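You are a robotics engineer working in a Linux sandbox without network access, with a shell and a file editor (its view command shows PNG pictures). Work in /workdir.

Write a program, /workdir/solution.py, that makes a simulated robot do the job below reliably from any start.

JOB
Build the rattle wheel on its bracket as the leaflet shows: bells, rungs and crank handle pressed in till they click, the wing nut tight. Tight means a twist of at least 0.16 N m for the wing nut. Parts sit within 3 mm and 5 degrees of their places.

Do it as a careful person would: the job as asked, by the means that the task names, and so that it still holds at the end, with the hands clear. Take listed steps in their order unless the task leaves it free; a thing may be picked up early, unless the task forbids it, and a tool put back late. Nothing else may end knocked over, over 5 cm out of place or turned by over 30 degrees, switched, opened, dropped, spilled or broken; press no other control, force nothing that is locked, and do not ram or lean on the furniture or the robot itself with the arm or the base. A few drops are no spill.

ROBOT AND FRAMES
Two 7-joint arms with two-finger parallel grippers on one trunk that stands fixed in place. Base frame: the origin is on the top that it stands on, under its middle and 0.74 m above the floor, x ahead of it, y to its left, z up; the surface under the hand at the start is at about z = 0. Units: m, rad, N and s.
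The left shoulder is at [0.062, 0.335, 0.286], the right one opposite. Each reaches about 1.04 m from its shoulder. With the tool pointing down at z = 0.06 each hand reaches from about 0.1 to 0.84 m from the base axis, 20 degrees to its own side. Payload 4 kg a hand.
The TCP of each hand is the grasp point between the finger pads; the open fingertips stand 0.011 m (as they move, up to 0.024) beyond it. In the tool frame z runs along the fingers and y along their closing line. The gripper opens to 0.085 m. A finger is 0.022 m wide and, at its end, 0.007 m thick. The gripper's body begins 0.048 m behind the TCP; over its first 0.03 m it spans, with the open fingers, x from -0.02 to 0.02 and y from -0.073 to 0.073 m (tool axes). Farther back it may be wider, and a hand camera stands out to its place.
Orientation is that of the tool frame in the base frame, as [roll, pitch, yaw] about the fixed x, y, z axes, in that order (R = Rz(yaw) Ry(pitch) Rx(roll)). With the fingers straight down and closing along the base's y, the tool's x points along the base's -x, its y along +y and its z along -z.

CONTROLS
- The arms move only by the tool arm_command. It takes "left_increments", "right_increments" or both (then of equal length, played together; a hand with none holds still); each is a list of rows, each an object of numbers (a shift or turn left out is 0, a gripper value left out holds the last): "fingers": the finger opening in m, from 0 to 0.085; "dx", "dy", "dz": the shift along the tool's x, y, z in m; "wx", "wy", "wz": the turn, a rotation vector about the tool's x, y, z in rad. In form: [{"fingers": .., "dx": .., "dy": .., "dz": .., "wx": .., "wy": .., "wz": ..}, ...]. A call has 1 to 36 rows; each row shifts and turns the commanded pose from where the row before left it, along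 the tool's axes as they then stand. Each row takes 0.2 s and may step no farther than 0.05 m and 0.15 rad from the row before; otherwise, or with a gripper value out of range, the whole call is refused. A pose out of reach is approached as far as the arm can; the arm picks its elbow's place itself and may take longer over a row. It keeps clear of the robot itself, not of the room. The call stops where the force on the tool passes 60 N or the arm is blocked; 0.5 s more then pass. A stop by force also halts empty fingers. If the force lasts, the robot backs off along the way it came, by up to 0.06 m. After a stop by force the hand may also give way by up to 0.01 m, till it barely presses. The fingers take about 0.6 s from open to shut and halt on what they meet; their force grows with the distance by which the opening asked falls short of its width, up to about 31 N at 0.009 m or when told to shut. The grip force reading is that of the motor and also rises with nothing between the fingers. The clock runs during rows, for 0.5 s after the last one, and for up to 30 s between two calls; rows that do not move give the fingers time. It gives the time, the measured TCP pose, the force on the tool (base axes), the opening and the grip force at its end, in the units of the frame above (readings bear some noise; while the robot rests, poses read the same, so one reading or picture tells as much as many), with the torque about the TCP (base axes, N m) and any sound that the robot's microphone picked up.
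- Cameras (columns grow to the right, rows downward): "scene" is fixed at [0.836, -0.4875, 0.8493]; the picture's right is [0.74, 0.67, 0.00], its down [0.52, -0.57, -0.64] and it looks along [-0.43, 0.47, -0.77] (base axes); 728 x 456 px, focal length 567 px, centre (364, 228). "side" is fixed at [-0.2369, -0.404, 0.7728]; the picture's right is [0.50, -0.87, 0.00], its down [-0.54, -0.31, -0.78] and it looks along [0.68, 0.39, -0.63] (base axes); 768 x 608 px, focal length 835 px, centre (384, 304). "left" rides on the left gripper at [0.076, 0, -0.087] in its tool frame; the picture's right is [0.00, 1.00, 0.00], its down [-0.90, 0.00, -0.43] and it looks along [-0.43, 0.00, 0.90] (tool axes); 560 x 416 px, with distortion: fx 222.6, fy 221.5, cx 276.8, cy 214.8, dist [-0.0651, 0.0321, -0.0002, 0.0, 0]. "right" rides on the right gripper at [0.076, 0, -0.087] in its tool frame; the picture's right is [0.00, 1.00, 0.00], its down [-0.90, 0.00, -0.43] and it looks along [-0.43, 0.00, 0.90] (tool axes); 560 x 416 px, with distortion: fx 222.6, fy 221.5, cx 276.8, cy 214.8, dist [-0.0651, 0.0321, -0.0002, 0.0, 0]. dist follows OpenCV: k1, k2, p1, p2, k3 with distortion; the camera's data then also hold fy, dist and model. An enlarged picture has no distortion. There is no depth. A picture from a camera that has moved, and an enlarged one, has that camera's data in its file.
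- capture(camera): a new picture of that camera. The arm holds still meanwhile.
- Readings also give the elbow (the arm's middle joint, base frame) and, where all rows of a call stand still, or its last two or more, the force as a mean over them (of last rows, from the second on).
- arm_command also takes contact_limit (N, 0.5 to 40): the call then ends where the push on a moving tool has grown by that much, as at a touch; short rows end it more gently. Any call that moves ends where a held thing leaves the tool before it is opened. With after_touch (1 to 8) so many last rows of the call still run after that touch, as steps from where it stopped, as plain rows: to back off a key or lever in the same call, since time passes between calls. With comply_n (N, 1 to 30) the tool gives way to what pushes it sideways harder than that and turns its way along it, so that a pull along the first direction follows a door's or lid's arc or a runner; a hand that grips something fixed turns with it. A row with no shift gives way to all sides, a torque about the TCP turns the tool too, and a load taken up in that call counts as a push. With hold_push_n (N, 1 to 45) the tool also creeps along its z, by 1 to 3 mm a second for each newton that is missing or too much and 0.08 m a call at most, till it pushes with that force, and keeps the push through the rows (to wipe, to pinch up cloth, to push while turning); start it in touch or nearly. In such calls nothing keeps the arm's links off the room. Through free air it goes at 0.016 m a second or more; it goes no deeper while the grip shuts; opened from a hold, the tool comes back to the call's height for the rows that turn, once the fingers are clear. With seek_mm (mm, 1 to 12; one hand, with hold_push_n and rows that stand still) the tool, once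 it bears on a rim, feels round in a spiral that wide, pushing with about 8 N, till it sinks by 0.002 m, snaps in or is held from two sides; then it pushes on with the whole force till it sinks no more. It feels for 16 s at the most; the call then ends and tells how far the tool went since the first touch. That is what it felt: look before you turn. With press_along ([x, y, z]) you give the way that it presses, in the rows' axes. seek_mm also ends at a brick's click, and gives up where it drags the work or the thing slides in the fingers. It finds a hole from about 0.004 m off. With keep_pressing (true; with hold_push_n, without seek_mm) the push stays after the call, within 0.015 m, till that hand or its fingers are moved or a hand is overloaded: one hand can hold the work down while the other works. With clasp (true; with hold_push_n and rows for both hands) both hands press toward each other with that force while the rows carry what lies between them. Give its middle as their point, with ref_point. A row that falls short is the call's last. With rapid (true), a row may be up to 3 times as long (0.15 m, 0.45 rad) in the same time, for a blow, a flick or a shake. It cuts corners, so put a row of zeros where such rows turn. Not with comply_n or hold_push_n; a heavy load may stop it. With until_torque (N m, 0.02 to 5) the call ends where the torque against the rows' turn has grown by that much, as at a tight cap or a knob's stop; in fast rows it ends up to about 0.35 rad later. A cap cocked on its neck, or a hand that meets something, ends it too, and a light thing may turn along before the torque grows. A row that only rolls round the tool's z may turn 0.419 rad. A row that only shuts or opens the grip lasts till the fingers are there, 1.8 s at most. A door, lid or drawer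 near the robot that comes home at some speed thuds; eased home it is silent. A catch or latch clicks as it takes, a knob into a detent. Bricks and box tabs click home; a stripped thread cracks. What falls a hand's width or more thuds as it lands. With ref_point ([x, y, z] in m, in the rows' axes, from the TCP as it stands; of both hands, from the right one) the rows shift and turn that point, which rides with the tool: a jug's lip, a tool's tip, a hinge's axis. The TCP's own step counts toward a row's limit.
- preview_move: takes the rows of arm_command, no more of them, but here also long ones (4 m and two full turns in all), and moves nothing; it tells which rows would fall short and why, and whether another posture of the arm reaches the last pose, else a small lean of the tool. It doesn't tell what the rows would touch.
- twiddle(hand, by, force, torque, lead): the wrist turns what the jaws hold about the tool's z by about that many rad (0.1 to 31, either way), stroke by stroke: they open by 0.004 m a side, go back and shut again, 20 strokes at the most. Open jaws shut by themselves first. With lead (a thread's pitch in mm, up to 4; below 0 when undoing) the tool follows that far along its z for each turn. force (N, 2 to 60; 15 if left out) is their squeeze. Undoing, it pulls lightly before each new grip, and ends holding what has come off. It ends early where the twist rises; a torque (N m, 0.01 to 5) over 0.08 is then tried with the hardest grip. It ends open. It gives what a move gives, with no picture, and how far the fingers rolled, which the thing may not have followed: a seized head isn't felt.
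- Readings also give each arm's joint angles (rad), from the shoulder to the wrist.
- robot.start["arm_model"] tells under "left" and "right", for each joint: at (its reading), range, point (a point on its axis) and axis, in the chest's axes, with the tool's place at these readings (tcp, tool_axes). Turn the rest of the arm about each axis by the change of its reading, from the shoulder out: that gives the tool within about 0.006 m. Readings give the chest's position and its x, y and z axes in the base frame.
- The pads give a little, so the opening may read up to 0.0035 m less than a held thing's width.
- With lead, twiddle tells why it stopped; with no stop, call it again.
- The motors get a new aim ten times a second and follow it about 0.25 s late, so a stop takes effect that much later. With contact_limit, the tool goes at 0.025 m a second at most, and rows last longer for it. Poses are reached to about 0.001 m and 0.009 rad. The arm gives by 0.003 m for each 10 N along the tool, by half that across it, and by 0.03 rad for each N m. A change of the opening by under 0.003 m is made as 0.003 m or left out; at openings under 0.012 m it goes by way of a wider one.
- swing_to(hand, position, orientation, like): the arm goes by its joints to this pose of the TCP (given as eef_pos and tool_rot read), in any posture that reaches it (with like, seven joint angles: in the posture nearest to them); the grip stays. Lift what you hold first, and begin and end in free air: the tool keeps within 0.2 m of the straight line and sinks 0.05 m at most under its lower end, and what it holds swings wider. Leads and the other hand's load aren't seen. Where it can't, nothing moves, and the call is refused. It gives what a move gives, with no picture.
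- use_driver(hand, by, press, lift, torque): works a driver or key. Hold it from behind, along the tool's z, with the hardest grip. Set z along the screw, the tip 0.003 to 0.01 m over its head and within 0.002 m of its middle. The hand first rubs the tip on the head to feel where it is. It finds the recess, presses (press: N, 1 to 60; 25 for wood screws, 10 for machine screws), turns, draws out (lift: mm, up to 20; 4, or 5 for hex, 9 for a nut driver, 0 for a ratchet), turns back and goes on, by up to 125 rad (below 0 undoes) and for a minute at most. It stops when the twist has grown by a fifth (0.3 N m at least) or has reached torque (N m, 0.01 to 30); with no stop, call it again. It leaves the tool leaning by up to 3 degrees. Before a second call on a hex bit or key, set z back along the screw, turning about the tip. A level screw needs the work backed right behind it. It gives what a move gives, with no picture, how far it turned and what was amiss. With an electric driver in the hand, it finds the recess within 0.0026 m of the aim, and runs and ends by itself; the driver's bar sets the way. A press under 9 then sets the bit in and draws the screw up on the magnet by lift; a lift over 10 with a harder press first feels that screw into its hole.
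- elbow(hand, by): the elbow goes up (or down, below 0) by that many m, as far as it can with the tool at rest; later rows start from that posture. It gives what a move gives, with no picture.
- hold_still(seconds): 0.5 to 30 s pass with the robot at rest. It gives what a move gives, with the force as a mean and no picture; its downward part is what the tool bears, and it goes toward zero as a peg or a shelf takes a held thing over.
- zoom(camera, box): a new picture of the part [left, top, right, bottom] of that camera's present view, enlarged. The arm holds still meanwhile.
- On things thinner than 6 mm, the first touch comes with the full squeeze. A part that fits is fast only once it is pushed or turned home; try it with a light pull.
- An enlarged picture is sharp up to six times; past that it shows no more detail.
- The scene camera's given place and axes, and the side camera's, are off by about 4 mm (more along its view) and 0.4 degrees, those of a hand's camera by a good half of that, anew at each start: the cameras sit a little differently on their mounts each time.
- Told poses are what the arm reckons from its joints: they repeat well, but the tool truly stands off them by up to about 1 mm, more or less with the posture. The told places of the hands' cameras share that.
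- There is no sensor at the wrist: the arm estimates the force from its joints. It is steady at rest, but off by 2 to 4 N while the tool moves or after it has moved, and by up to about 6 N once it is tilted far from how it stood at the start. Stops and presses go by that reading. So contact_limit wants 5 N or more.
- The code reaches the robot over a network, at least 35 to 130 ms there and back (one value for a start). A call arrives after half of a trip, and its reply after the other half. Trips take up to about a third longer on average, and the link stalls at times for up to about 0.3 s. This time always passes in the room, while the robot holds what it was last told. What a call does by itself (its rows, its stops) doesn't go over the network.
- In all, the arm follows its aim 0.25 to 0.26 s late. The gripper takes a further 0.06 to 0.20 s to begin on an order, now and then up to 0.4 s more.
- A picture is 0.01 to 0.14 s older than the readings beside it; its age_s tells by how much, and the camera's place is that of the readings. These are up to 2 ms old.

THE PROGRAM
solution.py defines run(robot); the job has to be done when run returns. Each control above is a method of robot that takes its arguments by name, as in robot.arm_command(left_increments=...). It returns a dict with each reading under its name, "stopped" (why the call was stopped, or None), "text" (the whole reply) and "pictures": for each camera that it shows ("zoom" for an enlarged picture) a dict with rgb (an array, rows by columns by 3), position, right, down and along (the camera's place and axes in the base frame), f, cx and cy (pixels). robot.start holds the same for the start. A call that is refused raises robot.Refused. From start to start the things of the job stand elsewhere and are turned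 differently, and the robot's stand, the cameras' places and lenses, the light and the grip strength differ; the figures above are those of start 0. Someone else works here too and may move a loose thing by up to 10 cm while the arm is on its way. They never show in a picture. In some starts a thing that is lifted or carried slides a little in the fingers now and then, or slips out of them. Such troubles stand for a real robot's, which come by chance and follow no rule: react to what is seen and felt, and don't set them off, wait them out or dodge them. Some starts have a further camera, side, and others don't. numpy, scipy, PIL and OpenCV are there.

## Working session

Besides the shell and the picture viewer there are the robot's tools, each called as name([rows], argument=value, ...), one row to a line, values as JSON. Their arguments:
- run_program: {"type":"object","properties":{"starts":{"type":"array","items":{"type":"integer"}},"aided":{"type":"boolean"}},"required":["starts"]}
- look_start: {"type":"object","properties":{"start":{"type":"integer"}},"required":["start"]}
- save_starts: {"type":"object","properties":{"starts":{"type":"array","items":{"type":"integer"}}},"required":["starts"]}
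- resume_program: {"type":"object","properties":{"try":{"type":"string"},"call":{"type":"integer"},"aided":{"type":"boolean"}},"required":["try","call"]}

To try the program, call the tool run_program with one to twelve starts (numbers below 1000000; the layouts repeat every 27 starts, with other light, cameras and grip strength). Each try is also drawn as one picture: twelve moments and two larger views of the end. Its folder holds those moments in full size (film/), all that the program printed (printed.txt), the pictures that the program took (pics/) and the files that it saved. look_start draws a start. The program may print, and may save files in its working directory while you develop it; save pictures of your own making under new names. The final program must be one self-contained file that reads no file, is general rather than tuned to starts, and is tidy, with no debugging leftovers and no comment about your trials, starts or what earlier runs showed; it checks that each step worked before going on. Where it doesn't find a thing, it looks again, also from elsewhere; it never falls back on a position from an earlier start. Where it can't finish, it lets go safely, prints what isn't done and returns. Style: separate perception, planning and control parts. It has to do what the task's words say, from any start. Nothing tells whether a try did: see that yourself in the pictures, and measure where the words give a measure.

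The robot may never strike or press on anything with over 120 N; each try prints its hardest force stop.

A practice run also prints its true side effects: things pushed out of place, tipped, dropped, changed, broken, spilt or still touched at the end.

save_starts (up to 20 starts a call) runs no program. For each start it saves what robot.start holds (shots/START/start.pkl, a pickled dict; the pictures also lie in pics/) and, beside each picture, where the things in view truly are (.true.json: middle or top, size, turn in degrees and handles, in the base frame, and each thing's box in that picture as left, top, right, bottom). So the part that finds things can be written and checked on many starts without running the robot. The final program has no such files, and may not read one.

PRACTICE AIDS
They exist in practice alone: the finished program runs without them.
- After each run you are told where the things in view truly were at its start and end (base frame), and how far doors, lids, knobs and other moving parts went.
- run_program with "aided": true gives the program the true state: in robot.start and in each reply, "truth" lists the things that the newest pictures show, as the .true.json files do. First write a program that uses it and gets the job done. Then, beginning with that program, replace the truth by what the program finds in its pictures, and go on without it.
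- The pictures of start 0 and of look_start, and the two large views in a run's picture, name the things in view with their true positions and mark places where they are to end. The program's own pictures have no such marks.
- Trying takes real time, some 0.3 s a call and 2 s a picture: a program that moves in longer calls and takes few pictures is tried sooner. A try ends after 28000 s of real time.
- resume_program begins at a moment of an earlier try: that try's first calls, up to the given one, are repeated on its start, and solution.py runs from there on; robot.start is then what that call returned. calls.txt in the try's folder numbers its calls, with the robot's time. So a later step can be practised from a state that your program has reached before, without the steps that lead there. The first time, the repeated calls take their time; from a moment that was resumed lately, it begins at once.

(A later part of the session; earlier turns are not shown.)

```bash
cd /workdir; cat src/30_perception.py
```

```text
# ======================================================================================
# Perception: the things' edges are matched to those in the pictures
# ======================================================================================

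Fix = namedtuple('Fix', 'pose support weight count')
NO_FIX = Fix(np.eye(4), 0.0, np.zeros((6, 6)), 0)

# How far a fit may move a thing, along and about the axes of a frame (mm, rad).
ON_ITS_LEVEL = (20, 20, 0, 0, 0, 0.3)
UPRIGHT = (20, 20, 20, 0, 0, 0.3)
ANY_WAY = (20, 20, 20, 0.3, 0.3, 0.3)
SMALL_TURNS = np.arange(-3, 3.1, 1.5) * DEG
CLUTTER = 0.45  # the support that chance edges can give a wrong pose


class View:
    """A picture without distortion, with the pose of the camera that took it."""

    def __init__(self, picture, camera=None, screens=Solids()):
        if camera is None:
            u, _, vt = np.linalg.svd(np.array([picture[axis] for axis in ('right', 'down', 'along')]).T)
            camera = shift(*np.array(picture['position']) * 1000)
            camera[:3, :3] = u @ vt
        self.camera, self.eye, self.screens = camera, camera[:3, 3], screens
        self.image = cv2.GaussianBlur(np.asarray(picture['rgb'], np.float32), (0, 0), 0.7)
        self.focal = float(picture['f'])
        self.centre = np.array([picture['cx'], picture['cy']], float) - 0.5
        self.size = np.array(self.image.shape[1::-1])
        slope = np.linalg.norm(self.image[1:] - self.image[:-1], axis=2)
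        self.grain = max(0.6, float(np.percentile(slope, 30)))

    def in_frame(self, frame):
        """The same view, with the camera's pose told in another frame."""
        other = copy.copy(self)
        other.camera = inverse(frame) @ self.camera
        other.eye = other.camera[:3, 3]
        return other

    def project(self, points):
        local = (points - self.eye) @ self.camera[:3, :3]
        return local[..., :2] / np.maximum(local[..., 2:], 1.0) * self.focal + self.centre

    def holds(self, pixels, border=3):
        return ((pixels > border) & (pixels < self.size - 1 - border)).all(-1)

    def pixel_size(self, point):
        return max((point - self.eye) @ self.camera[:3, 2], 1.0) / self.focal

    def onto_level(self, points, z):
        """Where the lines of sight through the points meet the height z."""
        rays = points - self.eye
        return self.eye + rays * ((z - self.eye[2]) / np.minimum(rays[..., 2:], -1e-6))

    def sample(self, pixels, image=None):
        return cv2.remap(self.image if image is None else image, np.clip(pixels, -9, 9999).astype(np.float32), None,
                         cv2.INTER_LINEAR, borderMode=cv2.BORDER_REPLICATE)

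    def colours(self, points):
        return self.sample(self.project(np.asarray(points, float))[None])[0]

    def visible_edges(self, shape, pose, screens, spacing):
        """The shape's edge points in sight, about `spacing` pixels apart, and their directions."""
        step = spacing * self.pixel_size(apply(pose, (0, 0, shape.level)))
        points, directions = shape.edges(pose, self.eye, step)
        keep = self.holds(self.project(points))
        points, directions = points[keep], directions[keep]
        keep = ~(shape.solids.moved(pose).hide(self.eye, points) | (screens + self.screens).hide(self.eye, points, 0))
        return points[keep], directions[keep]


class EdgeProbe:
    """The picture's edges across each visible edge point of a shape."""

    def __init__(self, view, shape, pose, screens, width):
        self.view = view
        points, directions = view.visible_edges(shape, pose, screens, 4.0)
        self.local = apply(inverse(pose), points)
        self.pixels = view.project(points)
        along = unit(view.project(points + 0.01 * directions) - self.pixels)
        self.across = along[:, ::-1] * [1, -1]
        steps = np.arange(-width - 1, width + 1.01, 0.5)
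        self.offsets = self.strengths = np.zeros((len(points), 1))
        if not len(points):
            return
        line = self.pixels[:, None] + self.across[:, None] * steps[:, None]
        bands = [view.sample(line + along[:, None] * aside) for aside in (-1.5, 0, 1.5)]
        slope = 2 * np.linalg.norm(gaussian_filter1d(sum(bands) / 3, 1.2, axis=1, order=1, mode='nearest'), axis=2)
        askew = np.linalg.norm(bands[2] - bands[0], axis=2)[:, 1:-1] / 3
        before, here, after = slope[:, :-2], slope[:, 1:-1], slope[:, 2:]
        peak = (here > before) & (here >= after) & (askew < 0.5 * here)
        self.offsets = steps[1:-1] + 0.25 * (before - after) / np.minimum(before - 2 * here + after, -1e-6) * peak
        self.strengths = np.where(peak, here ** 2 / (here ** 2 + (2.5 * view.grain) ** 2), 0)

    def match(self, pose, blur):
        """For a pose: the points, their pixel errors, their weights, and the error per mm of shift."""
        view, points = self.view, apply(pose, self.local)
        pixels = view.project(points)
        errors = ((pixels - self.pixels) * self.across).sum(1)[:, None] - self.offsets
        merit = self.strengths / (1 + (errors / blur) ** 2) ** 2
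        best = np.arange(len(points)), merit.argmax(1)
        depth = (points - view.eye) @ view.camera[:3, 2]
        slope = np.c_[self.across * view.focal, -((pixels - view.centre) * self.across).sum(1)] / depth[:, None]
        return points, errors[best], merit[best], slope @ view.camera[:3, :3].T


def fit(views, shape, guess, freedom, screens=Solids(), axes=np.eye(3), widths=(9, 5, 3)):
    """Moves a shape from a guess till its edges lie on those in the views.

    The fix tells the share of its edges that the pictures bear out (support) and the
    information about a shift and turn of the shape along `axes` (weight).
    """
    freedom = np.array(freedom, float)
    free, pose, moved = freedom > 0, guess.copy(), np.zeros(6)
    for width in widths:
        probes = [EdgeProbe(view, shape, pose, screens, width) for view in views]
        if sum(len(probe.local) for probe in probes) < 12:
            return NO_FIX._replace(pose=guess)
        for blur in np.geomspace(width, width / 2.5, 6):
            points, errors, merits, slopes = map(np.concatenate, zip(*(p.match(pose, blur) for p in probes)))
            rows = np.c_[slopes @ axes, np.cross(points - pose[:3, 3], slopes) @ axes]
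            weight = (rows.T * merits) @ rows / blur ** 2
            pull = (rows.T * merits) @ errors / blur ** 2
            prior = 1 / freedom[free] ** 2
            step = np.zeros(6)
            step[free] = -np.linalg.solve(weight[np.ix_(free, free)] + np.diag(prior), pull[free] + prior * moved[free])
            moved += step
            pose[:3, 3] += axes @ step[:3]
            pose[:3, :3] = Rotation.from_rotvec(axes @ step[3:]).as_matrix() @ pose[:3, :3]
    merits = np.concatenate([probe.match(pose, 3.0)[2] for probe in probes])
    return Fix(pose, float(merits.mean()), weight, len(merits))


def evidence(fix):
    """By how much the pictures bear out a fix beyond chance."""
    return (fix.support - CLUTTER) * np.sqrt(fix.count)


def sweep(view, shape, guess, reach, yaws=(0.0,), count=1, screens=Solids()):
    """The likeliest (score, pose) of a shape slid up to `reach` from a guess and turned by the yaws."""
    middle = apply(guess, (0, 0, shape.level))
    cell = max(view.pixel_size(middle), min(shape.radius / 30, reach / 10))
    stencils = []
    for yaw in yaws:
        pose = shift(*middle) @ about('z', yaw) @ shift(*-middle) @ guess
        points, directions = view.visible_edges(shape, pose, screens, 1.5 * cell / view.pixel_size(middle))
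        spots, ahead = view.onto_level(points, middle[2]), view.onto_level(points + 0.01 * directions, middle[2])
        if len(spots) >= 8:
            stencils.append((pose, spots - middle, unit(ahead - spots), np.zeros(len(spots), int)))
    return match_stencils(view, stencils, [middle], cell, reach, count) if stencils else []


def scan(view, shape, middle, reach, levels, yaws, count):
    """As sweep, but far and wide: by the shape's level edges, which look alike wherever it stands."""
    cell = max(2.0, shape.radius / 60)
    points, directions = shape.edges(np.eye(4), np.array([0, 0, 2000.0]), 1.5 * cell)
    misses = np.abs(points[:, 2:] - np.array(levels))
    keep = (misses.min(1) < 1.5) & (np.abs(directions[:, 2]) < 0.01)
    stencils = [(upright(*middle, 0, yaw), apply(about('z', yaw), points[keep]),
                 apply(about('z', yaw), directions[keep]), misses.argmin(1)[keep]) for yaw in yaws]
    return match_stencils(view, stencils, [np.r_[middle, z] for z in levels], cell, reach, count)


def match_stencils(view, stencils, middles, cell, reach, count):
    """Slides stencils (pose, spots, directions, level of each spot) over the picture redrawn from above."""
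    span = int(max(np.abs(spots[:, :2]).max() for _, spots, _, _ in stencils) / cell) + 2
    inner = int(reach / cell) + 1
    fields = [edge_field(view, middle, cell, span + inner) for middle in middles]
    best, which = np.full((2 * inner + 1,) * 2, -1.0, np.float32), np.zeros((2 * inner + 1,) * 2, int)
    for index, (_, spots, along, levels) in enumerate(stencils):
        kernels = np.zeros((len(fields), 2 * span + 1, 2 * span + 1, 2), np.float32)
        columns, rows = np.round(spots[:, :2] / cell).astype(int).T + span
        doubled = np.c_[along[:, 1] ** 2 - along[:, 0] ** 2, -2 * along[:, 0] * along[:, 1]]
        np.add.at(kernels, (levels, rows, columns), doubled / len(spots))
        score = sum(cv2.matchTemplate(field, kernel, cv2.TM_CCORR) for field, kernel in zip(fields, kernels))
        which[score > best] = index
        best = np.maximum(best, score)
    rows, columns = np.nonzero(best == maximum_filter(best, max(3, span // 3)))
    order = np.argsort(-best[rows, columns])[:count]
    return [(float(best[r, c]), shift((c - inner) * cell, (r - inner) * cell) @ stencils[which[r, c]][0])
            for r, c in zip(rows[order], columns[order])]


def edge_field(view, middle, cell, half):
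    """The directions of the picture's edges on a level square, as doubled angles."""
    steps = np.arange(-half, half + 1) * cell
    grid = np.stack(np.meshgrid(steps, steps, [0.0]), -1)[:, :, 0] + middle
    pixels = view.project(grid)
    coarser = cell / view.pixel_size(middle)
    image = cv2.GaussianBlur(view.image, (0, 0), 0.45 * coarser) if coarser > 1.3 else view.image
    plan = view.sample(pixels, image)
    gx, gy = cv2.Scharr(plan, -1, 1, 0) / 32, cv2.Scharr(plan, -1, 0, 1) / 32
    field = np.dstack([(gx * gx - gy * gy).sum(2), (2 * gx * gy).sum(2)])
    power = (gx * gx + gy * gy).sum(2)
    floor = np.maximum((3 * view.grain) ** 2, 0.15 * cv2.dilate(power, np.ones((5, 5), np.uint8)))
    field *= (view.holds(pixels) / (power + floor))[..., None]
    return cv2.GaussianBlur(field.astype(np.float32), (0, 0), 0.7)


def calibrate_mount(sightings):
    """The hand camera's true pose on the tool, and the pose of the thing that it saw.

    Each sighting is (tool pose, camera pose taken for it, fix); the thing stands on the table.
    """
    whiteners = []
    for tool, _, fix in sightings:
        lever = np.eye(6)
        lever[:3, 3:] = np.cross(np.eye(3), tool[:3, 3] - fix.pose[:3, 3])
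        wobble = lever @ np.diag([0.2, 0.2, 0.2, 1e-3, 1e-3, 1e-3]) ** 2 @ lever.T
        spread = np.linalg.inv(fix.weight / 4 + np.diag(1 / np.array(ANY_WAY) ** 2)) + wobble
        whiteners.append(np.linalg.inv(np.linalg.cholesky(spread)))
    first = sightings[0][2].pose
    start = upright(*first[:2, 3], 0, yaw_of(first))
    scale = np.array([2.5, 2.5, 2.5, 0.004, 0.004, 0.004, 50, 50, 1.0, 0.002, 0.002, 1])

    def unpack(x):
        return CAMERA_MOUNT @ twist((x * scale)[:6]), start @ twist((x * scale)[6:])

    def errors(x):
        mount, thing = unpack(x)
        misses = []
        for (tool, camera, fix), whitener in zip(sightings, whiteners):
            expected = camera @ inverse(tool @ mount) @ thing
            misses.append(whitener @ np.r_[expected[:3, 3] - fix.pose[:3, 3],
                                           untwist(expected @ inverse(fix.pose))[3:]])
        return np.concatenate([x] + misses)

    return unpack(least_squares(errors, np.zeros(12), loss='soft_l1', f_scale=2.0).x)


def redness(colour):
    return (colour[0] - colour[1]) / (colour[0] + colour[1] + 1)


def face_colour(view, pose, radius, z):
    """The middling colour on a circle about a thing's axis."""
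    angles = np.linspace(0, TURN, 24, endpoint=False)
    return np.median(view.colours(apply(pose, np.c_[radius * np.cos(angles), radius * np.sin(angles), [z] * 24])), 0)


def colour_fits(view, shape, pose):
    """The two discs have like edges; the hub is the red one."""
    if shape.name not in (HUB.name, COVER.name):
        return True
    return (redness(face_colour(view, pose, 33, shape.level)) > 0.24) == (shape.name == HUB.name)


def share_in_sight(views, shape, fix):
    steps = [4 * view.pixel_size(apply(fix.pose, (0, 0, shape.level))) for view in views]
    return fix.count / max(sum(len(shape.edges(fix.pose, view.eye, step)[0]) for view, step in zip(views, steps)), 1)


def find_on_table(views, shape, middle, reach, screens=Solids()):
    """Where a large thing may stand within reach of a spot: (score, pose), the likeliest first."""
    levels, period, step, flips = {
        HUB.name: ([12], 60, 10, 1), COVER.name: ([10], 60, 10, 1), BRACKET.name: ([15.5], 180, 3, 2),
        HOLDER.name: ([20], 180, 3, 2), LEAFLET.name: ([0, 265], 360, 2, 1)}[shape.name]
    freedom = (20, 20, 4, 0, 0, 0.3) if shape is LEAFLET else ON_ITS_LEVEL

    def judge(view, poses):
        fixes = [fit([view], shape, pose, freedom, screens, widths=(8, 4, 3)) for pose in poses]
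        fixes = [fix for fix in fixes
                 if share_in_sight([view], shape, fix) > 0.35 and colour_fits(view, shape, fix.pose)
                 and (shape is not LEAFLET or apply(inverse(fix.pose @ LEAFLET_FACE), view.eye)[2] > 100)]
        return sorted(fixes, key=lambda fix: -fix.support)

    found = []
    for view in views:
        poses = [pose for _, pose in scan(view, shape, middle, reach, levels, np.arange(0, period, step) * DEG, 14)]
        for fix in judge(view, [pose @ about('z', flip * np.pi) for pose in poses for flip in range(flips)])[:4]:
            agreeing = []
            for other in views:
                guesses = [pose for _, pose in sweep(other, shape, fix.pose, 22)] + [fix.pose] * (other is view)
                agreeing += [each for each in judge(other, guesses)[:1] if each.support > CLUTTER]
            if agreeing:
                middling = np.mean([each.pose[:2, 3] for each in agreeing], axis=0)
                found.append((sum(each.support - CLUTTER for each in agreeing),
                              upright(*middling, 0, yaw_of(fix.pose))))
    return sorted(found, key=lambda entry: -entry[0])


def locate(view, shape, guess, reach, yaws, freedom, screens):
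    """The best fix of a shape near a guess."""
    best = NO_FIX._replace(pose=guess)
    for _, pose in sweep(view, shape, guess, reach, yaws, 3, screens):
        sight = apply(pose, (0, 0, shape.level)) - view.eye
        for rise in (0, 3, -3) if freedom[2] > 2 else (0,):
            fix = fit([view], shape, shift(*sight * rise / sight[2]) @ pose, freedom, screens)
            best = max(best, fix, key=lambda each: each.support)
            if best.support > 0.8:
                return best
    return best


def stands_at(view, shape, pose, screens):
    fix = locate(view, shape, pose, 10, SMALL_TURNS, ON_ITS_LEVEL, screens)
    return fix.support > 0.6 and share_in_sight([view], shape, fix) > 0.3 and apart(fix.pose, pose) < 6


def follow_on_table(views, shape, pose, screens):
    """The pose of a large thing that someone may have moved since it was last seen."""
    found = find_on_table(views, shape, pose[:2, 3], 150, screens)
    if not found or found[0][0] < 0.3 or apart(found[0][1], pose) < 10:
        return pose
    return upright(*found[0][1][:2, 3], pose[2, 3], yaw_of(pose) + wrap(yaw_of(found[0][1]) - yaw_of(pose), np.pi))


def turn_to_pegs(view, shape, pose, screens):
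    """A disc's pose turned by whole holes till its pegs lie where they show; None if they do not show."""
    peg_shape, places = PEGS[shape]
    screens = screens + shape.solids.moved(pose)
    scores = []
    for turn in range(6 // len(places)):
        fixes = [fit([view], peg_shape, pose @ about('z', turn * 60 * DEG) @ place, (0.3, 0.3, 0, 0, 0, 0), screens,
                     widths=(3,)) for place in places]
        scores.append(max(fix.support for fix in fixes))
    second, first = np.sort(scores)[-2:]
    return pose @ about('z', np.argmax(scores) * 60 * DEG) if first > max(0.4, second + 0.15) else None


def turn_to_riders(view, shape, riders, pose, screens):
    """A wheel's pose, turned by whole holes if its pegs and what it carries show clearly better so."""
    pegs = [(PEGS[shape][0], place) for place in PEGS[shape][1]]
    marks = Shape('marks', [], Solids(), shape.level + 10, shape.hull).joined(pegs + riders)
    poses = [pose @ about('z', turn * 60 * DEG) for turn in range(6)]
    screens = screens + shape.solids.moved(pose)
    scores = [evidence(fit([view], marks, each, (0.3, 0.3, 0, 0, 0, 0), screens, widths=(3,))) for each in poses]
    return poses[np.argmax(scores)] if max(scores) > max(scores[0], 0) + 1.2 else pose
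```

```bash
cd /workdir; cat src/70_observer.py
```

```text
# ======================================================================================
# Looking about: the arms take their cameras where something has to be found or measured
# ======================================================================================

THREAD_START = 128.5  # the height at which the wing nut takes the thread
LEVELS = (0, 10, 16, 20, 42, 98)  # the heights of the flat tops that a part may come to lie on
SURE = 0.55  # the support from which a fix is believed
STANDING = (20, 20, 0.3, 0, 0, 0.3)
UNKNOWN_SPIN = np.arange(-30, 30, 3) * DEG

Overview = namedtuple('Overview', 'views poses')  # poses: of all things at that time


class Observer:
    """Keeps the world up to date. The first of the arms is the working one."""

    def __init__(self, robot):
        self.robot, self.world, self.sounds = robot, World(), []
        self.arms = [Arm(robot, side, self.sounds) for side in ('right', 'left')]
        self.cameras = [name for name in ('scene', 'side') if name in robot.start['pictures']]
        self.surveys = 0
        self.overviews = {}  # the last wide pictures, by what took them
        self.latest_overview = None

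    @property
    def arm(self):
        return self.arms[0]

    @property
    def axle(self):
        return self.world.one(AXLE).pose

    def on_axle(self, height, yaw=0.0):
        return upright(*apply(self.axle, (0, 0, height)), yaw)

    # ---- getting about

    def travel(self, goal, gap=None):
        """Takes the working hand to a pose, over everything; an arm that has run into a stop is straightened first."""
        arm = self.arm
        if arm.askew and not arm.held:
            self.straighten(arm)
        try:
            self.go(arm, goal, gap)
        except FellShort:
            self.straighten(arm)
            self.go(arm, goal, gap)

    def go(self, arm, goal, gap=None):
        arm.follow(plan_way(self.world, arm, goal, arm.gap if gap is None else gap, arm.held), goal, gap)

    def straighten(self, arm):
        """Brings the arm back to its usual posture, high over everything."""
        if arm.flipped:
            arm.rise_to(PARKING_HEIGHT)
        try:
            if not arm.flipped or arm.pose[2, 3] < PARKING_HEIGHT - 50:
                self.go(arm, parking(arm))
        except FellShort:
            for unwind in (0, 0.4, 0.4):
                arm.roll(-unwind * arm.joints[6], 0.3)
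                arm.rise_to(PARKING_HEIGHT)
            if arm.pose[2, 3] < PARKING_HEIGHT - 100:
                raise
        arm.swing(shift(50) @ parking(arm))

    def park(self, arm):
        try:
            self.go(arm, parking(arm))
        except FellShort:
            self.straighten(arm)

    def take_arm(self, arm):
        """Makes an arm the working one."""
        if arm is not self.arm:
            self.park(self.arm)
            self.arms.reverse()
        if not arm.calibrated:
            self.calibrate()

    def stand_off(self, pose, height, back, rolls=None):
        """Goes to where the camera has a good view of the spot at a height over a pose."""
        tool = plan_stance(self.world, self.arm, pose, Grip(self.arm.gap, height), self.arm.gap, None, back, rolls)
        if tool is None:
            raise Setback('no place in reach to look from')
        self.travel(tool)

    # ---- the large things

    def fixed_views(self):
        return [View(self.robot.capture(camera=camera)['pictures'][camera]) for camera in self.cameras]

    def look_around(self):
        """New pictures of the table: with the arms out of the way, and by each hand from high up."""
        for arm in self.arms:
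            arm.rise_to(PARKING_HEIGHT - 60)
            self.park(arm)
        views = self.fixed_views()
        for arm in self.arms:
            self.go(arm, lookout(arm, self.surveys - 1), 85)
            views.append(arm.look_wide())
            self.park(arm)
        return views

    def survey(self):
        """Finds the large things, picks the arm that is nearer to them, and measures them with its camera."""
        views = self.look_around() if self.surveys else [View(self.robot.start['pictures'][c]) for c in self.cameras]
        self.surveys += 1
        self.world = World()
        missing = self.world.lay_out(views, 0.55 - 0.1 * self.surveys)
        if missing:
            raise Setback(f'the {missing.name} did not show clearly')
        self.arms.sort(key=self.awkwardness)
        self.park(self.arms[1])
        self.stand_back()
        self.calibrate()

    def awkwardness(self, arm):
        ranges = [np.linalg.norm(self.world.one(shape).pose[:2, 3] - arm.shoulder[:2])
                  for shape in (AXLE, AXLE, AXLE, HOLDER, HOLDER, HUB, COVER)]
        return sum(max(0, each - 560) + 3 * max(0, 300 - each) for each in ranges)

    def calibrate(self):
        """Learns how the camera sits on the hand from views of the holder, then measures the axle with it."""
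        arm, world = self.arm, self.world
        holder_thing, sightings = world.one(HOLDER), []
        shape, obstacles = world.assembly(holder_thing), world.obstacles()
        sense = np.sign(roll_of(arm, arm.pose)) or 1
        for roll, tilt, back in ((130, 0, 130), (60, -18, 120), (0, 30, 120), (0, 0, 100), (-60, 22, 130),
                                 (-130, 0, 110)):
            middle = apply(holder_thing.pose, (0, 0, 30))
            inward = unit((arm.shoulder - middle) * (1, 1, 0))
            stance = pointing(bearing(-inward) + sense * roll * DEG, tilt * DEG) @ shift(-15, 0, -back)
            tools = [shift(*middle + inward * nearer) @ stance for nearer in (0, 30, 60, 90)]
            tool = next((tool for tool in tools if pose_cost(arm, [tool], 85, obstacles) < 1.5), None)
            if tool is None:
                continue
            with contextlib.suppress(FellShort):
                self.travel(tool, 85)
            view, screens = arm.look(middle, 260), world.screens(holder_thing)
            fix = locate(view, shape, holder_thing.pose, 25, SMALL_TURNS, UPRIGHT, screens)
            if fix.support > SURE:
                holder_thing.put(upright(*fix.pose[:2, 3], 0, yaw_of(fix.pose)))
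                sightings.append((arm.pose, view.camera, fit([view], shape, fix.pose, ANY_WAY, screens, widths=(5, 3))))
        if len(sightings) < 3:
            raise Setback('the holder did not show well enough to calibrate the camera')
        arm.mount, pose = calibrate_mount(sightings)
        arm.calibrated = True
        holder_thing.put(upright(*pose[:3, 3], yaw_of(pose)))
        self.measure_bracket()
        self.measure_axle()

    def fixture_screens(self):
        return sum((thing.shape.solids.moved(thing.pose) for thing in self.world.apart_from(None)
                    if thing.shape not in (BRACKET, AXLE)), Solids())

    def measure_bracket(self):
        world = self.world
        bracket_thing, level = world.one(BRACKET), world.one(HOLDER).pose[2, 3]
        if world.one(HUB).mounted:
            return
        self.stand_off(self.axle, AXLE_TOP, 45)
        view = self.arm.look(apply(self.axle, (0, 0, 50)), 250)
        guesses = [upright(*self.axle[:2, 3], level, yaw_of(bracket_thing.pose) + flip) for flip in (0, np.pi)]
        fix = max((locate(view, BRACKET, guess, 25, SMALL_TURNS, STANDING, self.fixture_screens())
                   for guess in guesses), key=lambda each: each.support)
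        if fix.support < SURE:
            raise Setback('the bracket was not where it seemed to be')
        bracket_thing.put(fix.pose)
        world.one(AXLE).put(fix.pose)

    def measure_axle(self):
        """Finds the axle's tip from two sides."""
        arm, views = self.arm, []
        side = np.sign(roll_of(arm, arm.pose)) or 1
        for sense in (side, -side):
            self.stand_off(self.axle, AXLE_TOP, 22, np.array([90, 75, 60, 45, 30]) * DEG * sense)
            views.append(arm.look(apply(self.axle, (0, 0, AXLE_TOP - 12)), 45))
        fix = fit(views, AXLE, self.axle, (5, 5, 0.4, 0, 0, 0), self.fixture_screens(), widths=(16, 9, 5, 3))
        if fix.support > CLUTTER:
            self.world.one(AXLE).put(fix.pose)

    def overlook(self):
        """Pictures the whole work place, the hand always in the same pose, and follows what has been moved."""
        arm, world = self.arm, self.world
        if arm.overview is None:
            arm.overview = plan_overview(world, arm)
        if arm.overview is None:
            raise Setback('no place in reach to overlook the work from')
        self.travel(arm.overview, 85)
        views = [arm.look_wide()]
        for thing in map(world.one, (HOLDER, HUB, COVER)):
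            if thing.mounted or thing.astray or lean_of(thing.pose) > DEG or thing.pose[2, 3] > 4:
                continue
            shape, screens = world.assembly(thing), world.screens(thing)
            if not stands_at(views[0], shape, thing.pose, screens):
                views[1:] = views[1:] or self.fixed_views()
                thing.put(follow_on_table(views, shape, thing.pose, screens))
        if world.one(HUB).mounted:
            self.see_wheel(world.one(COVER if world.one(COVER).mounted else HUB), from_afar=True)
        self.overviews[arm.side] = Overview(views[:1], [thing.pose for thing in world.things])
        self.latest_overview = views[0]

    def stand_back(self):
        """Pictures the whole table with the fixed cameras, the arm always in the same posture."""
        self.straighten(self.arm)
        self.overviews['fixed'] = Overview(self.fixed_views(), [thing.pose for thing in self.world.things])

    # ---- the wheel

    def see_wheel(self, disc_thing, from_afar=False):
        """Measures the wheel by one of its discs, from where the hand is; says whether it showed.

        Only from afar does enough of it show to tell a turn by whole holes.
        """
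        world, hub = self.world, self.world.one(HUB)
        view = self.arm.look(apply(disc_thing.pose, (0, 0, 15)), 135)
        shape, screens = world.assembly(disc_thing), world.screens(disc_thing)
        guess, fix = self.on_axle(SEATS[disc_thing.shape], yaw_of(disc_thing.pose)), NO_FIX
        for turn in np.array(sorted(range(-175, 181, 5) if from_afar else range(-30, 31, 5), key=abs)) * DEG:
            if fix.support < 0.8:
                other = fit([view], shape, guess @ about('z', turn), (1, 1, 2, 0, 0, 0.3), screens)
                fix = other if other.support > fix.support + (0.02 if abs(turn) < 0.55 else 0.05) else fix
        if fix.support < SURE or abs(fix.pose[2, 3] - guess[2, 3]) > 4:
            return False
        pose = fix.pose
        if from_afar:
            pose = turn_to_riders(view, disc_thing.shape, world.riders(disc_thing), pose, screens)
        hub.put(pose @ inverse(disc_thing.pose) @ hub.pose)
        return True

    def watch_wheel(self, disc_thing):
        if not self.see_wheel(disc_thing):
            raise Setback(f'the {disc_thing.shape.name} does not show in its place')

    def watch_nut(self):
        """Measures the nut's height on the axle and the way its wings point; says whether it showed."""
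        part = self.world.one(NUT)
        view, screens = self.arm.look(apply(part.pose, (0, 0, 10)), 60), self.world.screens(part)
        fix = max((fit([view], NUT, self.on_axle(height, yaw), (0.4, 0.4, 3, 0, 0, 0.3), screens, widths=(12, 7, 4, 3))
                   for height in np.linspace(SEATS[NUT], THREAD_START, 3) for yaw in np.arange(0, 180, 15) * DEG),
                  key=lambda each: each.support)
        if fix.support > CLUTTER:
            part.put(fix.pose)
        return fix.support > CLUTTER

    # ---- loose parts

    def spot(self, part):
        """Looks at a loose part from where the hand is, and says whether it is about where it should be."""
        shape, standing = part.shape, lean_of(part.pose) < DEG
        if shape in PEGS and standing:
            return self.spot_disc(part)
        size = max(30 + 0.6 * shape.height, 2.6 * shape.radius) if standing else 1.4 * shape.height + 2 * shape.radius
        view = self.arm.look(apply(part.pose, (0, 0, shape.height * 0.6)), size)
        yaws = np.arange(-20, 21, 5) * DEG if shape is NUT and standing else (0.0,)
        turns = 0.3 * (shape is NUT) if standing else 0.03
        fix = locate(view, shape, part.pose, 5, yaws, (20, 20, 0, 0, 0, turns), self.world.screens(part))
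        if fix.support > CLUTTER:
            if (part.carrier or not standing) and apart(fix.pose, part.pose) < 1.5:
                fix.pose[:3, 3] = (fix.pose[:3, 3] + part.pose[:3, 3]) / 2
            part.put(fix.pose, part.carrier)
        return fix.support > CLUTTER

    def spot_disc(self, part):
        """As spot, for a disc; the hand goes to and fro till the pegs tell how the disc is turned."""
        arm, shape, screens = self.arm, part.shape, self.world.screens(part)
        start = arm.aim
        for aside in (None, (-40, 0, -20), (0, 35, -25), (0, -35, -25)):
            if aside:
                if not np.isfinite(pose_cost(arm, [start @ shift(*aside)], arm.gap, self.world.obstacles())):
                    continue
                self.travel(start @ shift(*aside))
            view = arm.look(apply(part.pose, (0, 0, 15)), 175)
            fix = locate(view, shape, part.pose, 28, UNKNOWN_SPIN, UPRIGHT, screens)
            if fix.support < 0.7 or not colour_fits(view, shape, fix.pose):
                return False
            pose = turn_to_pegs(view, shape, fix.pose, screens)
            if pose is not None:
                part.put(pose)
                return True
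        return False

    def examine(self, shape, point):
        """Looks from several sides for a part that lies anyhow near a point. Returns its fix and the views."""
        views = []
        for tool in plan_views(self.world, self.arm, point):
            with contextlib.suppress(FellShort):
                self.travel(tool, 85)
                views.append(self.arm.look(point, 110 + 2 * max(shape.radius, 20)))
        if len(views) < 2:
            return NO_FIX, views
        fix = find_part(views, shape, point, 50, self.world.screens())
        return fix if fix.count and colour_fits(views[0], shape, fix.pose) else NO_FIX, views

    def places_to_search(self, part):
        """Points to look for a lost part at, the likeliest first; they end in a grid that goes ever wider."""
        world, shape, last_seen = self.world, part.shape, middle_of(part.shape, part.pose)
        before = dict(self.overviews)

        def by_changes(source):
            if source not in before:
                return []
            return leads(before[source].views, self.overviews[source].views, shape, last_seen, world.screens(),
                         world.moved_since(before[source].poses))

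        def over_top(point):
            return first_hit(np.r_[point[:2], 500], np.array([0, 0, -1.0]), world.screens())

        self.overlook()
        side = self.arm.side
        if shape in PEGS:
            views = self.overviews[side].views + self.fixed_views()
            found = find_on_table(views, shape, last_seen[:2], 300, world.screens())
            yield from (middle_of(shape, pose) for score, pose in found[:1] if score > 0.3)
        else:
            yield from (middle_of(shape, pose) for pose in self.seats_taken(shape))
        if part.carrier or rests(shape, part.pose, world.screens()):
            yield last_seen
        yield from by_changes(side)
        yield over_top(last_seen)
        self.stand_back()
        yield from by_changes('fixed')
        for x, y in sorted(itertools.product(range(-3, 4), repeat=2), key=np.linalg.norm)[1:29]:
            yield over_top(last_seen + (90 * x, 90 * y, 0))

    def seats_taken(self, shape):
        """The free places for such a part on the wheel or the axle where one seems to be."""
        world = self.world
        if shape in SOCKETS:
            seats = [world.one(SOCKETS[shape][0]).pose @ socket for socket in world.free_sockets(shape)]
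        else:
            seats = [self.on_axle(THREAD_START if shape is NUT else SEATS[shape])]
        view = self.arm.look(apply(self.axle, (0, 0, 70)), 170)
        return [seat for seat in seats if fit([view], shape, seat, (1, 1, 2, 0, 0, 0), world.screens()).support > 0.7]

    def search(self, part):
        """Finds a part that is astray. The longer the search, the less clear a sight of it is asked for."""
        shape, best, visited = part.shape, (NO_FIX, []), []

        def merit(fix):
            in_vain = sum(np.linalg.norm(middle_of(shape, fix.pose) - point) < 6 for point in part.finds)
            return min(evidence(fix), 1.5) if in_vain == 2 and evidence(fix) < 6 else evidence(fix)

        for point in self.places_to_search(part):
            if any(np.linalg.norm(point - other) < 30 for other in visited):
                continue
            visited.append(point)
            fix, views = self.examine(shape, point)
            if fix.support > 0.5 and np.linalg.norm(middle_of(shape, fix.pose) - point) > 30:
                fix, views = self.examine(shape, middle_of(shape, fix.pose))
            best = max(best, (fix, views), key=lambda each: merit(each[0]))
            if merit(best[0]) > 3 - 0.03 * len(visited) and best[0].support > max(SURE, 0.66 - 0.008 * len(visited)):
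                break
        fix, views = best
        if fix.support < SURE:
            raise Impasse(f'the {shape.name} is lost')
        part.finds.append(middle_of(shape, fix.pose))
        pose = come_to_rest(views, shape, fix.pose, self.world.screens(), LEVELS)
        part.settled = shape not in PEGS and np.linalg.norm(middle_of(shape, pose) - middle_of(shape, part.pose)) < 4
        part.put(pose)
        part.astray = False
```

```bash
cd /workdir; cat src/90_job.py
```

```text
# ======================================================================================
# The job
# ======================================================================================

RUNG_TOP = 98.0
ABOVE_AXLE, ABOVE_RUNGS = AXLE_TOP + 12, RUNG_TOP + 14
FREE_TURNS = 5 * TURN  # how far the nut can be run down briskly before its seat is near
TIGHT = 0.42  # N m, read at rest; leaves room for the reading's error
TRIES = 5


def hop_pattern(spacing):
    """The offsets of a honeycomb around a spot, the nearest first."""
    offsets = [spacing * np.array([a + b / 2, b * np.sqrt(0.75), 0]) for a in range(-3, 4) for b in range(-3, 4)]
    return sorted(offsets, key=lambda offset: (round(np.linalg.norm(offset), 2), bearing(offset) % np.pi))[:31]


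class Job(Handler):
    """The steps of the leaflet. Each checks its result, and can be begun again after a setback."""

    def __init__(self, robot):
        super().__init__(robot)
        self.part = None  # the part that the present step is about
        self.missed_axle = False  # the last try to put a part on the axle came to nothing
        self.run_down = 0.0  # how far the wing nut has been turned on its thread
        self.steps = ([('finding the things', self.survey),
                       ('spacer on the axle', self.mount_spacer), ('hub disc on the axle', self.mount_hub)]
                      + [(f'bell {n} pressed in', self.mount_bell) for n in (1, 2)]
                      + [(f'rung {n} pressed in', self.mount_rung) for n in range(1, 7)]
                      + [('cover disc on the rungs', self.mount_cover), ('wheel turned as shown', self.set_wheel),
                         ('washer on the axle', self.mount_washer), ('wing nut tight', self.mount_nut),
                         ('crank handle pressed in', self.mount_crank), ('wheel left as shown', self.set_wheel)])

    def work(self):
        while self.steps:
            name, step = self.steps[0]
            for _ in range(TRIES):
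                try:
                    step()
                    if self.arm.heard('pop'):
                        self.press_again()
                    break
                except (Setback, self.robot.Refused) as setback:
                    print(f'{name}: {setback}')
                    self.recover(setback)
            else:
                raise Impasse(f'{name}: it failed {TRIES} times')
            self.sounds.clear()
            self.part = None
            self.steps.pop(0)

    def recover(self, setback):
        """Leaves the hand empty and clear of the work."""
        arm = self.arm
        if arm.held and not isinstance(setback, Slipped):
            try:
                arm.nudge((0, 0, 15), (0, 0, 25), step=10)
                return self.put_aside()
            except (Setback, self.robot.Refused):
                pass
        if arm.held:
            part, arm.held = arm.held, None
            part.put(part.pose)
            part.astray = True
        try:
            arm.set_gap(arm.gap + 6 * (arm.gap > 3))
            arm.nudge((0, 0, 15), (0, 0, 30), step=10, contact_limit=20)
        except (Setback, self.robot.Refused):
            pass

    def finish(self):
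        """Lets go of whatever is held, and takes the hand away."""
        if self.steps:
            self.recover(None)
        self.park(self.arm)

    def choose(self, shape):
        """The part for the present step: the one that was begun with, else the nearest that is left."""
        if self.part is None:
            loose = [thing for thing in self.world.all(shape) if not thing.mounted]
            self.part = min(loose, key=lambda thing: apart(thing.pose, self.axle))
        if self.part.astray:
            self.search(self.part)
        return self.part

    # ---- putting parts on the axle

    def height_on_axle(self):
        return self.arm.held.pose[2, 3] - self.axle[2, 3]

    def lower(self, height):
        """Lowers the held part to a height on the axle, and says whether it touched before."""
        return self.arm.nudge((0, 0, height - self.height_on_axle()), step=5, contact_limit=8)

    def scrub(self):
        """Rubs the held part to and fro over the rim that it bears on, till it sinks; says whether it did."""
        arm, level = self.arm, self.arm.pose[2, 3]
        arm.nudge((0, 0, -4.5))
        for index in range(12):
            reach = 4 + index // 4 / 2
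            stroke = on_circle(reach, (index // 2 * 67.5 + index % 2 * 90) * DEG)[:3, 3]
            arm.nudge(stroke, -2 * stroke, stroke, step=0.6 * reach)
            if arm.pose[2, 3] < level - 2.2:
                return True
        arm.nudge((0, 0, 7))
        return False

    def over_axle(self, goal):
        """Brings the held part's bore over the axle's tip."""
        above = self.on_axle(AXLE_TOP + 7, yaw_of(goal))
        self.carry(above)
        self.check_hold()
        self.align(above)

    def slide_down(self, height):
        """Lowers the held part along the axle to within 4 mm of a height, working it past what it catches on."""
        for _ in range(6):
            if not self.lower(height) or self.height_on_axle() < height + 4:
                return
            self.check_hold()
            if self.height_on_axle() > height + 4 and not self.scrub():
                break
        raise Setback(f'the {self.arm.held.shape.name} stuck on its way down the axle')

    def thread_on(self, shape, release):
        """Puts a part on the axle and lets it go at a height, unless it has fallen into its place."""
        part = self.choose(shape)
        if np.linalg.norm(part.pose[:3, 3] - self.on_axle(SEATS[shape])[:3, 3]) > 3.5:
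            if self.missed_axle:
                self.measure_axle()
            goal = self.fetch(part, lambda: [self.on_axle(max(release, SEATS[shape]))], True, ABOVE_AXLE)
            self.over_axle(goal)
            self.missed_axle = True
            self.slide_down(release)
            self.let_go(part.pose)
        part.put(self.on_axle(SEATS[shape], yaw_of(part.pose)))
        self.confirm_on_axle(part)
        self.missed_axle = False

    def confirm_on_axle(self, part):
        """Checks in a picture that a part lies at its height on the axle."""
        shape, seat = part.shape, self.on_axle(SEATS[part.shape])
        self.stand_off(self.axle, AXLE_TOP, 15)
        if shape in PEGS:
            height = part.pose[2, 3] if self.see_wheel(part) else np.inf
        else:
            view = self.arm.look(apply(seat, (0, 0, shape.height)), 50)
            fix = fit([view], shape, seat, (0.4, 0.4, 3, 0, 0, 0), self.world.screens(part), widths=(14, 8, 4, 3))
            height = fix.pose[2, 3] if fix.support > CLUTTER else np.inf
        if abs(height - seat[2, 3]) > 2.5:
            part.put(part.pose)
            part.astray = True
            raise Setback(f'the {shape.name} does not lie in its place')
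        part.mounted = True

    def mount_spacer(self):
        self.thread_on(SPACER, 64)

    def mount_hub(self):
        self.thread_on(HUB, SEATS[HUB] - 2)

    def mount_washer(self):
        self.thread_on(WASHER, SEATS[WASHER] + 0.5)

    def mount_cover(self):
        """The cover goes over the rungs with its peg in line with the bells."""
        part, hub = self.choose(COVER), self.world.one(HUB)

        def goals():
            return [hub.pose @ upright(0, 0, SEATS[COVER] - SEATS[HUB], yaw) for yaw in (0, np.pi)]

        if lean_of(part.pose) > DEG or apart(part.pose, self.axle) < 10:
            self.rescue(part)
            self.search(part)
        self.overlook()
        plan = plan_transfer(self.world, [self.arm], part, goals(), False, ABOVE_AXLE)
        if plan is None or plan.cost > 3.2:
            freer = plan_transfer(self.world, [self.arm], part, goals()[:1], True, ABOVE_AXLE)
            if freer and (plan is None or freer.cost + 1 < plan.cost):
                self.spin_wheel(hub, yaw_of(freer.goal), np.pi, 15 * DEG)
        self.stand_off(self.axle, AXLE_TOP, 15)
        self.watch_wheel(hub)
        goal = self.fetch(part, goals, False, ABOVE_AXLE)
        self.over_axle(goal)
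        self.slide_down(RUNG_TOP + 5)
        arm, fix = self.arm, self.look_in_hand((1, 1, 3, 0, 0, 0.2))
        if fix.support > SURE:
            part.put(part.pose @ about('z', yaw_of(inverse(part.local) @ fix.pose)), arm)
        for offset in np.array([0, 2.5, -2.5, 5, -5, 7.5, -7.5]) * DEG:
            arm.swivel(self.axle[:3, 3], wrap(yaw_of(goal) + offset - yaw_of(part.pose)))
            self.lower(SEATS[COVER] - 2)
            if self.height_on_axle() < RUNG_TOP - 3:
                break
            arm.nudge((0, 0, 3))
        else:
            raise Setback('the cover disc did not go over the rungs')
        if self.height_on_axle() > SEATS[COVER] + 1.5:
            arm.press(16, 10)
        self.confirm_on_axle(self.let_go(goal, hub))

    # ---- turning the wheel

    def spin_wheel(self, disc_thing, yaw, period, tolerance):
        """Turns the wheel by a disc's boss, or by the crank once that is on, till the disc has the yaw."""
        arm, hub, crank = self.arm, self.world.one(HUB), self.world.one(CRANK)
        handle = crank if crank.mounted else disc_thing
        grip = Grip(GRIPS[handle.shape].width, handle.shape.height - 13)
        for _ in range(6):
            angle = wrap(yaw - yaw_of(disc_thing.pose), period)
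            if abs(angle) < tolerance:
                return
            tool, angle = plan_stroke(self.world, arm, handle, grip, angle)
            if tool is None:
                raise Setback('no way to reach the wheel to turn it')
            self.travel(shift(z=15) @ tool, grip.width + ROOM_TO_CLOSE)
            arm.settle(tool)
            arm.set_gap(0)
            hub.put(arm.swivel(disc_thing.pose[:3, 3], angle) @ hub.pose)
            arm.set_gap(grip.width + ROOM_TO_CLOSE)
            arm.glide(arm.line(shift(z=25) @ arm.aim, 13))
            self.watch_wheel(disc_thing)
        raise Setback('the wheel did not turn as it should')

    def set_wheel(self):
        cover = self.world.one(COVER)
        self.overlook()
        self.stand_off(self.axle, AXLE_TOP + 12, 15)
        self.watch_wheel(cover)
        self.spin_wheel(cover, yaw_of(self.world.one(BRACKET).pose) + CRANK_FROM_EYE, TURN, 2 * DEG)

    # ---- pressing parts in

    def present(self, disc_thing, part, sockets):
        """Turns a free socket toward the arm, if none is handy as the wheel stands."""
        hub = self.world.one(HUB)

        def cost_after(angle):
            before = hub.pose
            hub.put(before @ about('z', angle))
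            goals = [disc_thing.pose @ each for each in sockets]
            plan = plan_transfer(self.world, [self.arm], part, goals, True, ABOVE_RUNGS)
            hub.put(before)
            return plan.cost if plan else np.inf

        as_it_stands = cost_after(0.0)
        if as_it_stands > 3.2:
            near = bearing(self.arm.shoulder - self.axle[:3, 3]) - yaw_of(disc_thing.pose)
            angle = min((wrap(near - bearing(each[:3, 3])) for each in sockets), key=abs)
            if cost_after(angle) + 1 < as_it_stands:
                self.spin_wheel(disc_thing, yaw_of(disc_thing.pose) + angle, TURN, 15 * DEG)

    def hop(self):
        """Taps the held part down around the spot where it bears, till it sinks; says whether it did."""
        arm, last = self.arm, np.zeros(3)
        for offset in hop_pattern(1.7 if arm.held.shape is RUNG else 1.2)[1:]:
            level = arm.pose[2, 3]
            arm.nudge((0, 0, level + 2 - arm.aim[2, 3]), offset - last, (0, 0, 0), (0, 0, -6))
            last = offset
            if arm.pose[2, 3] < level - 2 or arm.heard(*CLICKS):
                return True
        arm.nudge((0, 0, 7), -last)
        return False

    def set_in(self, part, disc_thing, sockets):
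        """Takes a part and sets it in one of a disc's sockets, as far as the grip can push it."""
        depth = SOCKETS[part.shape][2]
        if disc_thing.shape is HUB:
            self.present(disc_thing, part, sockets)
        goal = self.fetch(part, lambda: [disc_thing.pose @ socket for socket in sockets], True, ABOVE_RUNGS)
        arm, socket = self.arm, inverse(disc_thing.pose) @ goal

        def over_socket(height):
            return shift(z=height) @ disc_thing.pose @ socket

        def sunk():
            return arm.heard(*CLICKS) or part.pose[2, 3] < over_socket(depth - 3)[2, 3]

        for _ in range(3):
            self.carry(over_socket(depth + 10))
            self.check_hold()
            self.watch_wheel(disc_thing)
            if apart(part.pose, over_socket(0)) < 4:
                break
        self.align(over_socket(depth + 3))
        self.sounds.clear()
        for may_hop in (True, True, False):
            arm.nudge((0, 0, over_socket(-2)[2, 3] - part.pose[2, 3]), step=4, contact_limit=8)
            if not sunk():
                self.check_hold()
            if sunk():
                break
            if not (may_hop and self.hop()):
                raise Setback(f'the {part.shape.name} missed its place')
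        arm.press(16, 3)
        self.let_go(over_socket(0), disc_thing)
        arm.glide(arm.line(shift(z=part.shape.height - GRIPS[part.shape].floor + 8) @ arm.aim, 10))

    def thumb_press(self, part):
        """Presses on a part's top with the shut fingers; says whether it clicked."""
        arm = self.arm
        for _ in range(3):
            tool = plan_stance(self.world, arm, part.pose, Grip(0, part.shape.height), 0, part)
            if tool is None:
                raise Setback(f'no way to reach the top of the {part.shape.name}')
            self.travel(shift(z=10) @ tool, 0)
            before = part.pose
            self.watch_wheel(part.carrier)
            if apart(before, part.pose) < 4:
                break
        arm.settle(shift(*part.pose[:3, 3] - before[:3, 3] + (0, 0, 6)) @ tool)
        arm.nudge((0, 0, -10), step=4, contact_limit=8)
        arm.press(52, 6)
        arm.glide(arm.line(shift(z=12) @ arm.aim, 8))
        return arm.heard(*CLICKS)

    def press_in(self, shape):
        part, disc_thing = self.choose(shape), self.world.one(SOCKETS[shape][0])
        sockets = self.world.free_sockets(shape)
        misses = [np.linalg.norm((disc_thing.pose @ socket - part.pose)[:3, 3]) for socket in sockets]
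        if min(misses) < 3.5 and lean_of(part.pose) < DEG:
            part.put(disc_thing.pose @ sockets[np.argmin(misses)], disc_thing)
        else:
            self.set_in(part, disc_thing, sockets)
        if not (self.arm.heard(*CLICKS) or self.thumb_press(part)):
            part.astray = True
            raise Setback(f'the {shape.name} did not click')
        part.mounted = True

    def press_again(self):
        """Something has popped out of its seat: presses on the parts in reach till one clicks."""
        covered = self.world.one(COVER).mounted
        self.sounds.clear()
        for part in self.world.things:
            if part.mounted and part.shape in ((CRANK,) if covered else (RUNG, BELL)) and self.thumb_press(part):
                return

    def mount_bell(self):
        self.press_in(BELL)

    def mount_rung(self):
        self.press_in(RUNG)

    def mount_crank(self):
        self.press_in(CRANK)

    # ---- the wing nut

    def mount_nut(self):
        part = self.choose(NUT)
        if not part.mounted:
            self.start_nut(part)
        self.tighten_nut(part)

    def start_nut(self, part):
        """Sets the nut on the axle's tip and turns it, till a light pull shows that it has taken the thread."""
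        goal = self.fetch(part, lambda: [self.on_axle(THREAD_START)], True, ABOVE_AXLE)
        self.over_axle(goal)
        arm, above = self.arm, self.on_axle(AXLE_TOP + 4, yaw_of(goal))
        for offset in hop_pattern(1.1)[:13]:
            if offset.any():
                self.align(shift(*offset) @ above)
            self.lower(THREAD_START - 4)
            arm.nudge((0, 0, -2.5), (0, 0, 0))
            arm.swivel(self.axle[:3, 3], FIRST_TURN)
            level = arm.pose[2, 3]
            arm.nudge((0, 0, level + 6 - arm.aim[2, 3]), (0, 0, 0), step=3)
            if arm.pose[2, 3] < level + 2.5:
                arm.nudge((0, 0, -6), step=3)
                arm.held, part.mounted, self.run_down = None, True, 0.0
                part.put(self.on_axle(THREAD_START, yaw_of(part.pose)))
                return arm.set_gap(FORK_OPEN)
        raise Setback('the wing nut did not take the thread')

    def tighten_nut(self, part):
        """Runs the nut down by half turns, with the fingers as a fork on its wings, till the twist rises."""
        arm = self.arm
        middle = plan_fork(self.world, arm, part, self.on_axle(SEATS[NUT]))
        if middle is None:
            raise Impasse('no way to reach the wing nut to turn it')
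        self.travel(shift(z=20) @ middle, FORK_OPEN)
        if not self.watch_nut():
            part.mounted, part.astray = False, True
            raise Setback('the wing nut does not show on the axle')
        arm.settle(middle)
        wings = heading_of(middle) - yaw_of(part.pose)
        for _ in range(20):
            wings = wrap(wings + 35 * DEG, np.pi) - 35 * DEG
            arm.run(arm.line(middle @ about('z', self.rolled(middle)), 5), FORK_OPEN)
            arm.roll(wings - self.rolled(middle), 0.4)
            arm.set_gap(FORK_GAP)
            if self.run_down < FREE_TURNS:
                halted = arm.roll(FORK_SWING - wings, 0.3, until_torque=1.0)
            else:
                halted = arm.roll(FORK_SWING - wings, 0.07, until_torque=0.35)
            tight = halted and self.nip_up()
            self.run_down += max(0.0, self.rolled(middle) - FORK_PLAY - wings)
            wings = max(wings, self.rolled(middle) - FORK_PLAY)
            if tight:
                break
        arm.roll(-10 * DEG, 0.1, until_torque=1.0)
        arm.set_gap(FORK_OPEN)
        arm.glide(arm.line(shift(z=20) @ arm.aim, 10))
        shown = self.watch_nut()
        if not (shown and tight and (self.run_down > FREE_TURNS or part.pose[2, 3] < SEATS[NUT] + 2.6)):
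            raise Setback('the wing nut is not tight on its seat')

    def rolled(self, middle):
        return yaw_of(inverse(middle) @ self.arm.aim)

    def nip_up(self):
        """Turns on in small steps till the twist, or the fingers that it forces apart, show that the nut is tight."""
        arm = self.arm
        for _ in range(8):
            arm.rest()
            if arm.torque[2] > TIGHT or arm.gap > FORK_GAP + 2.5:
                return True
            arm.roll(4 * DEG, 0.1, until_torque=1.0)
        return False


def run(robot):
    job = Job(robot)
    try:
        job.work()
    except Impasse as impasse:
        print(f'Stopped: {impasse}. Not done: {", ".join(name for name, _ in job.steps)}.')
    try:
        job.finish()
    except (Setback, robot.Refused) as setback:
        print(f'The hand could not be taken away: {setback}')
```

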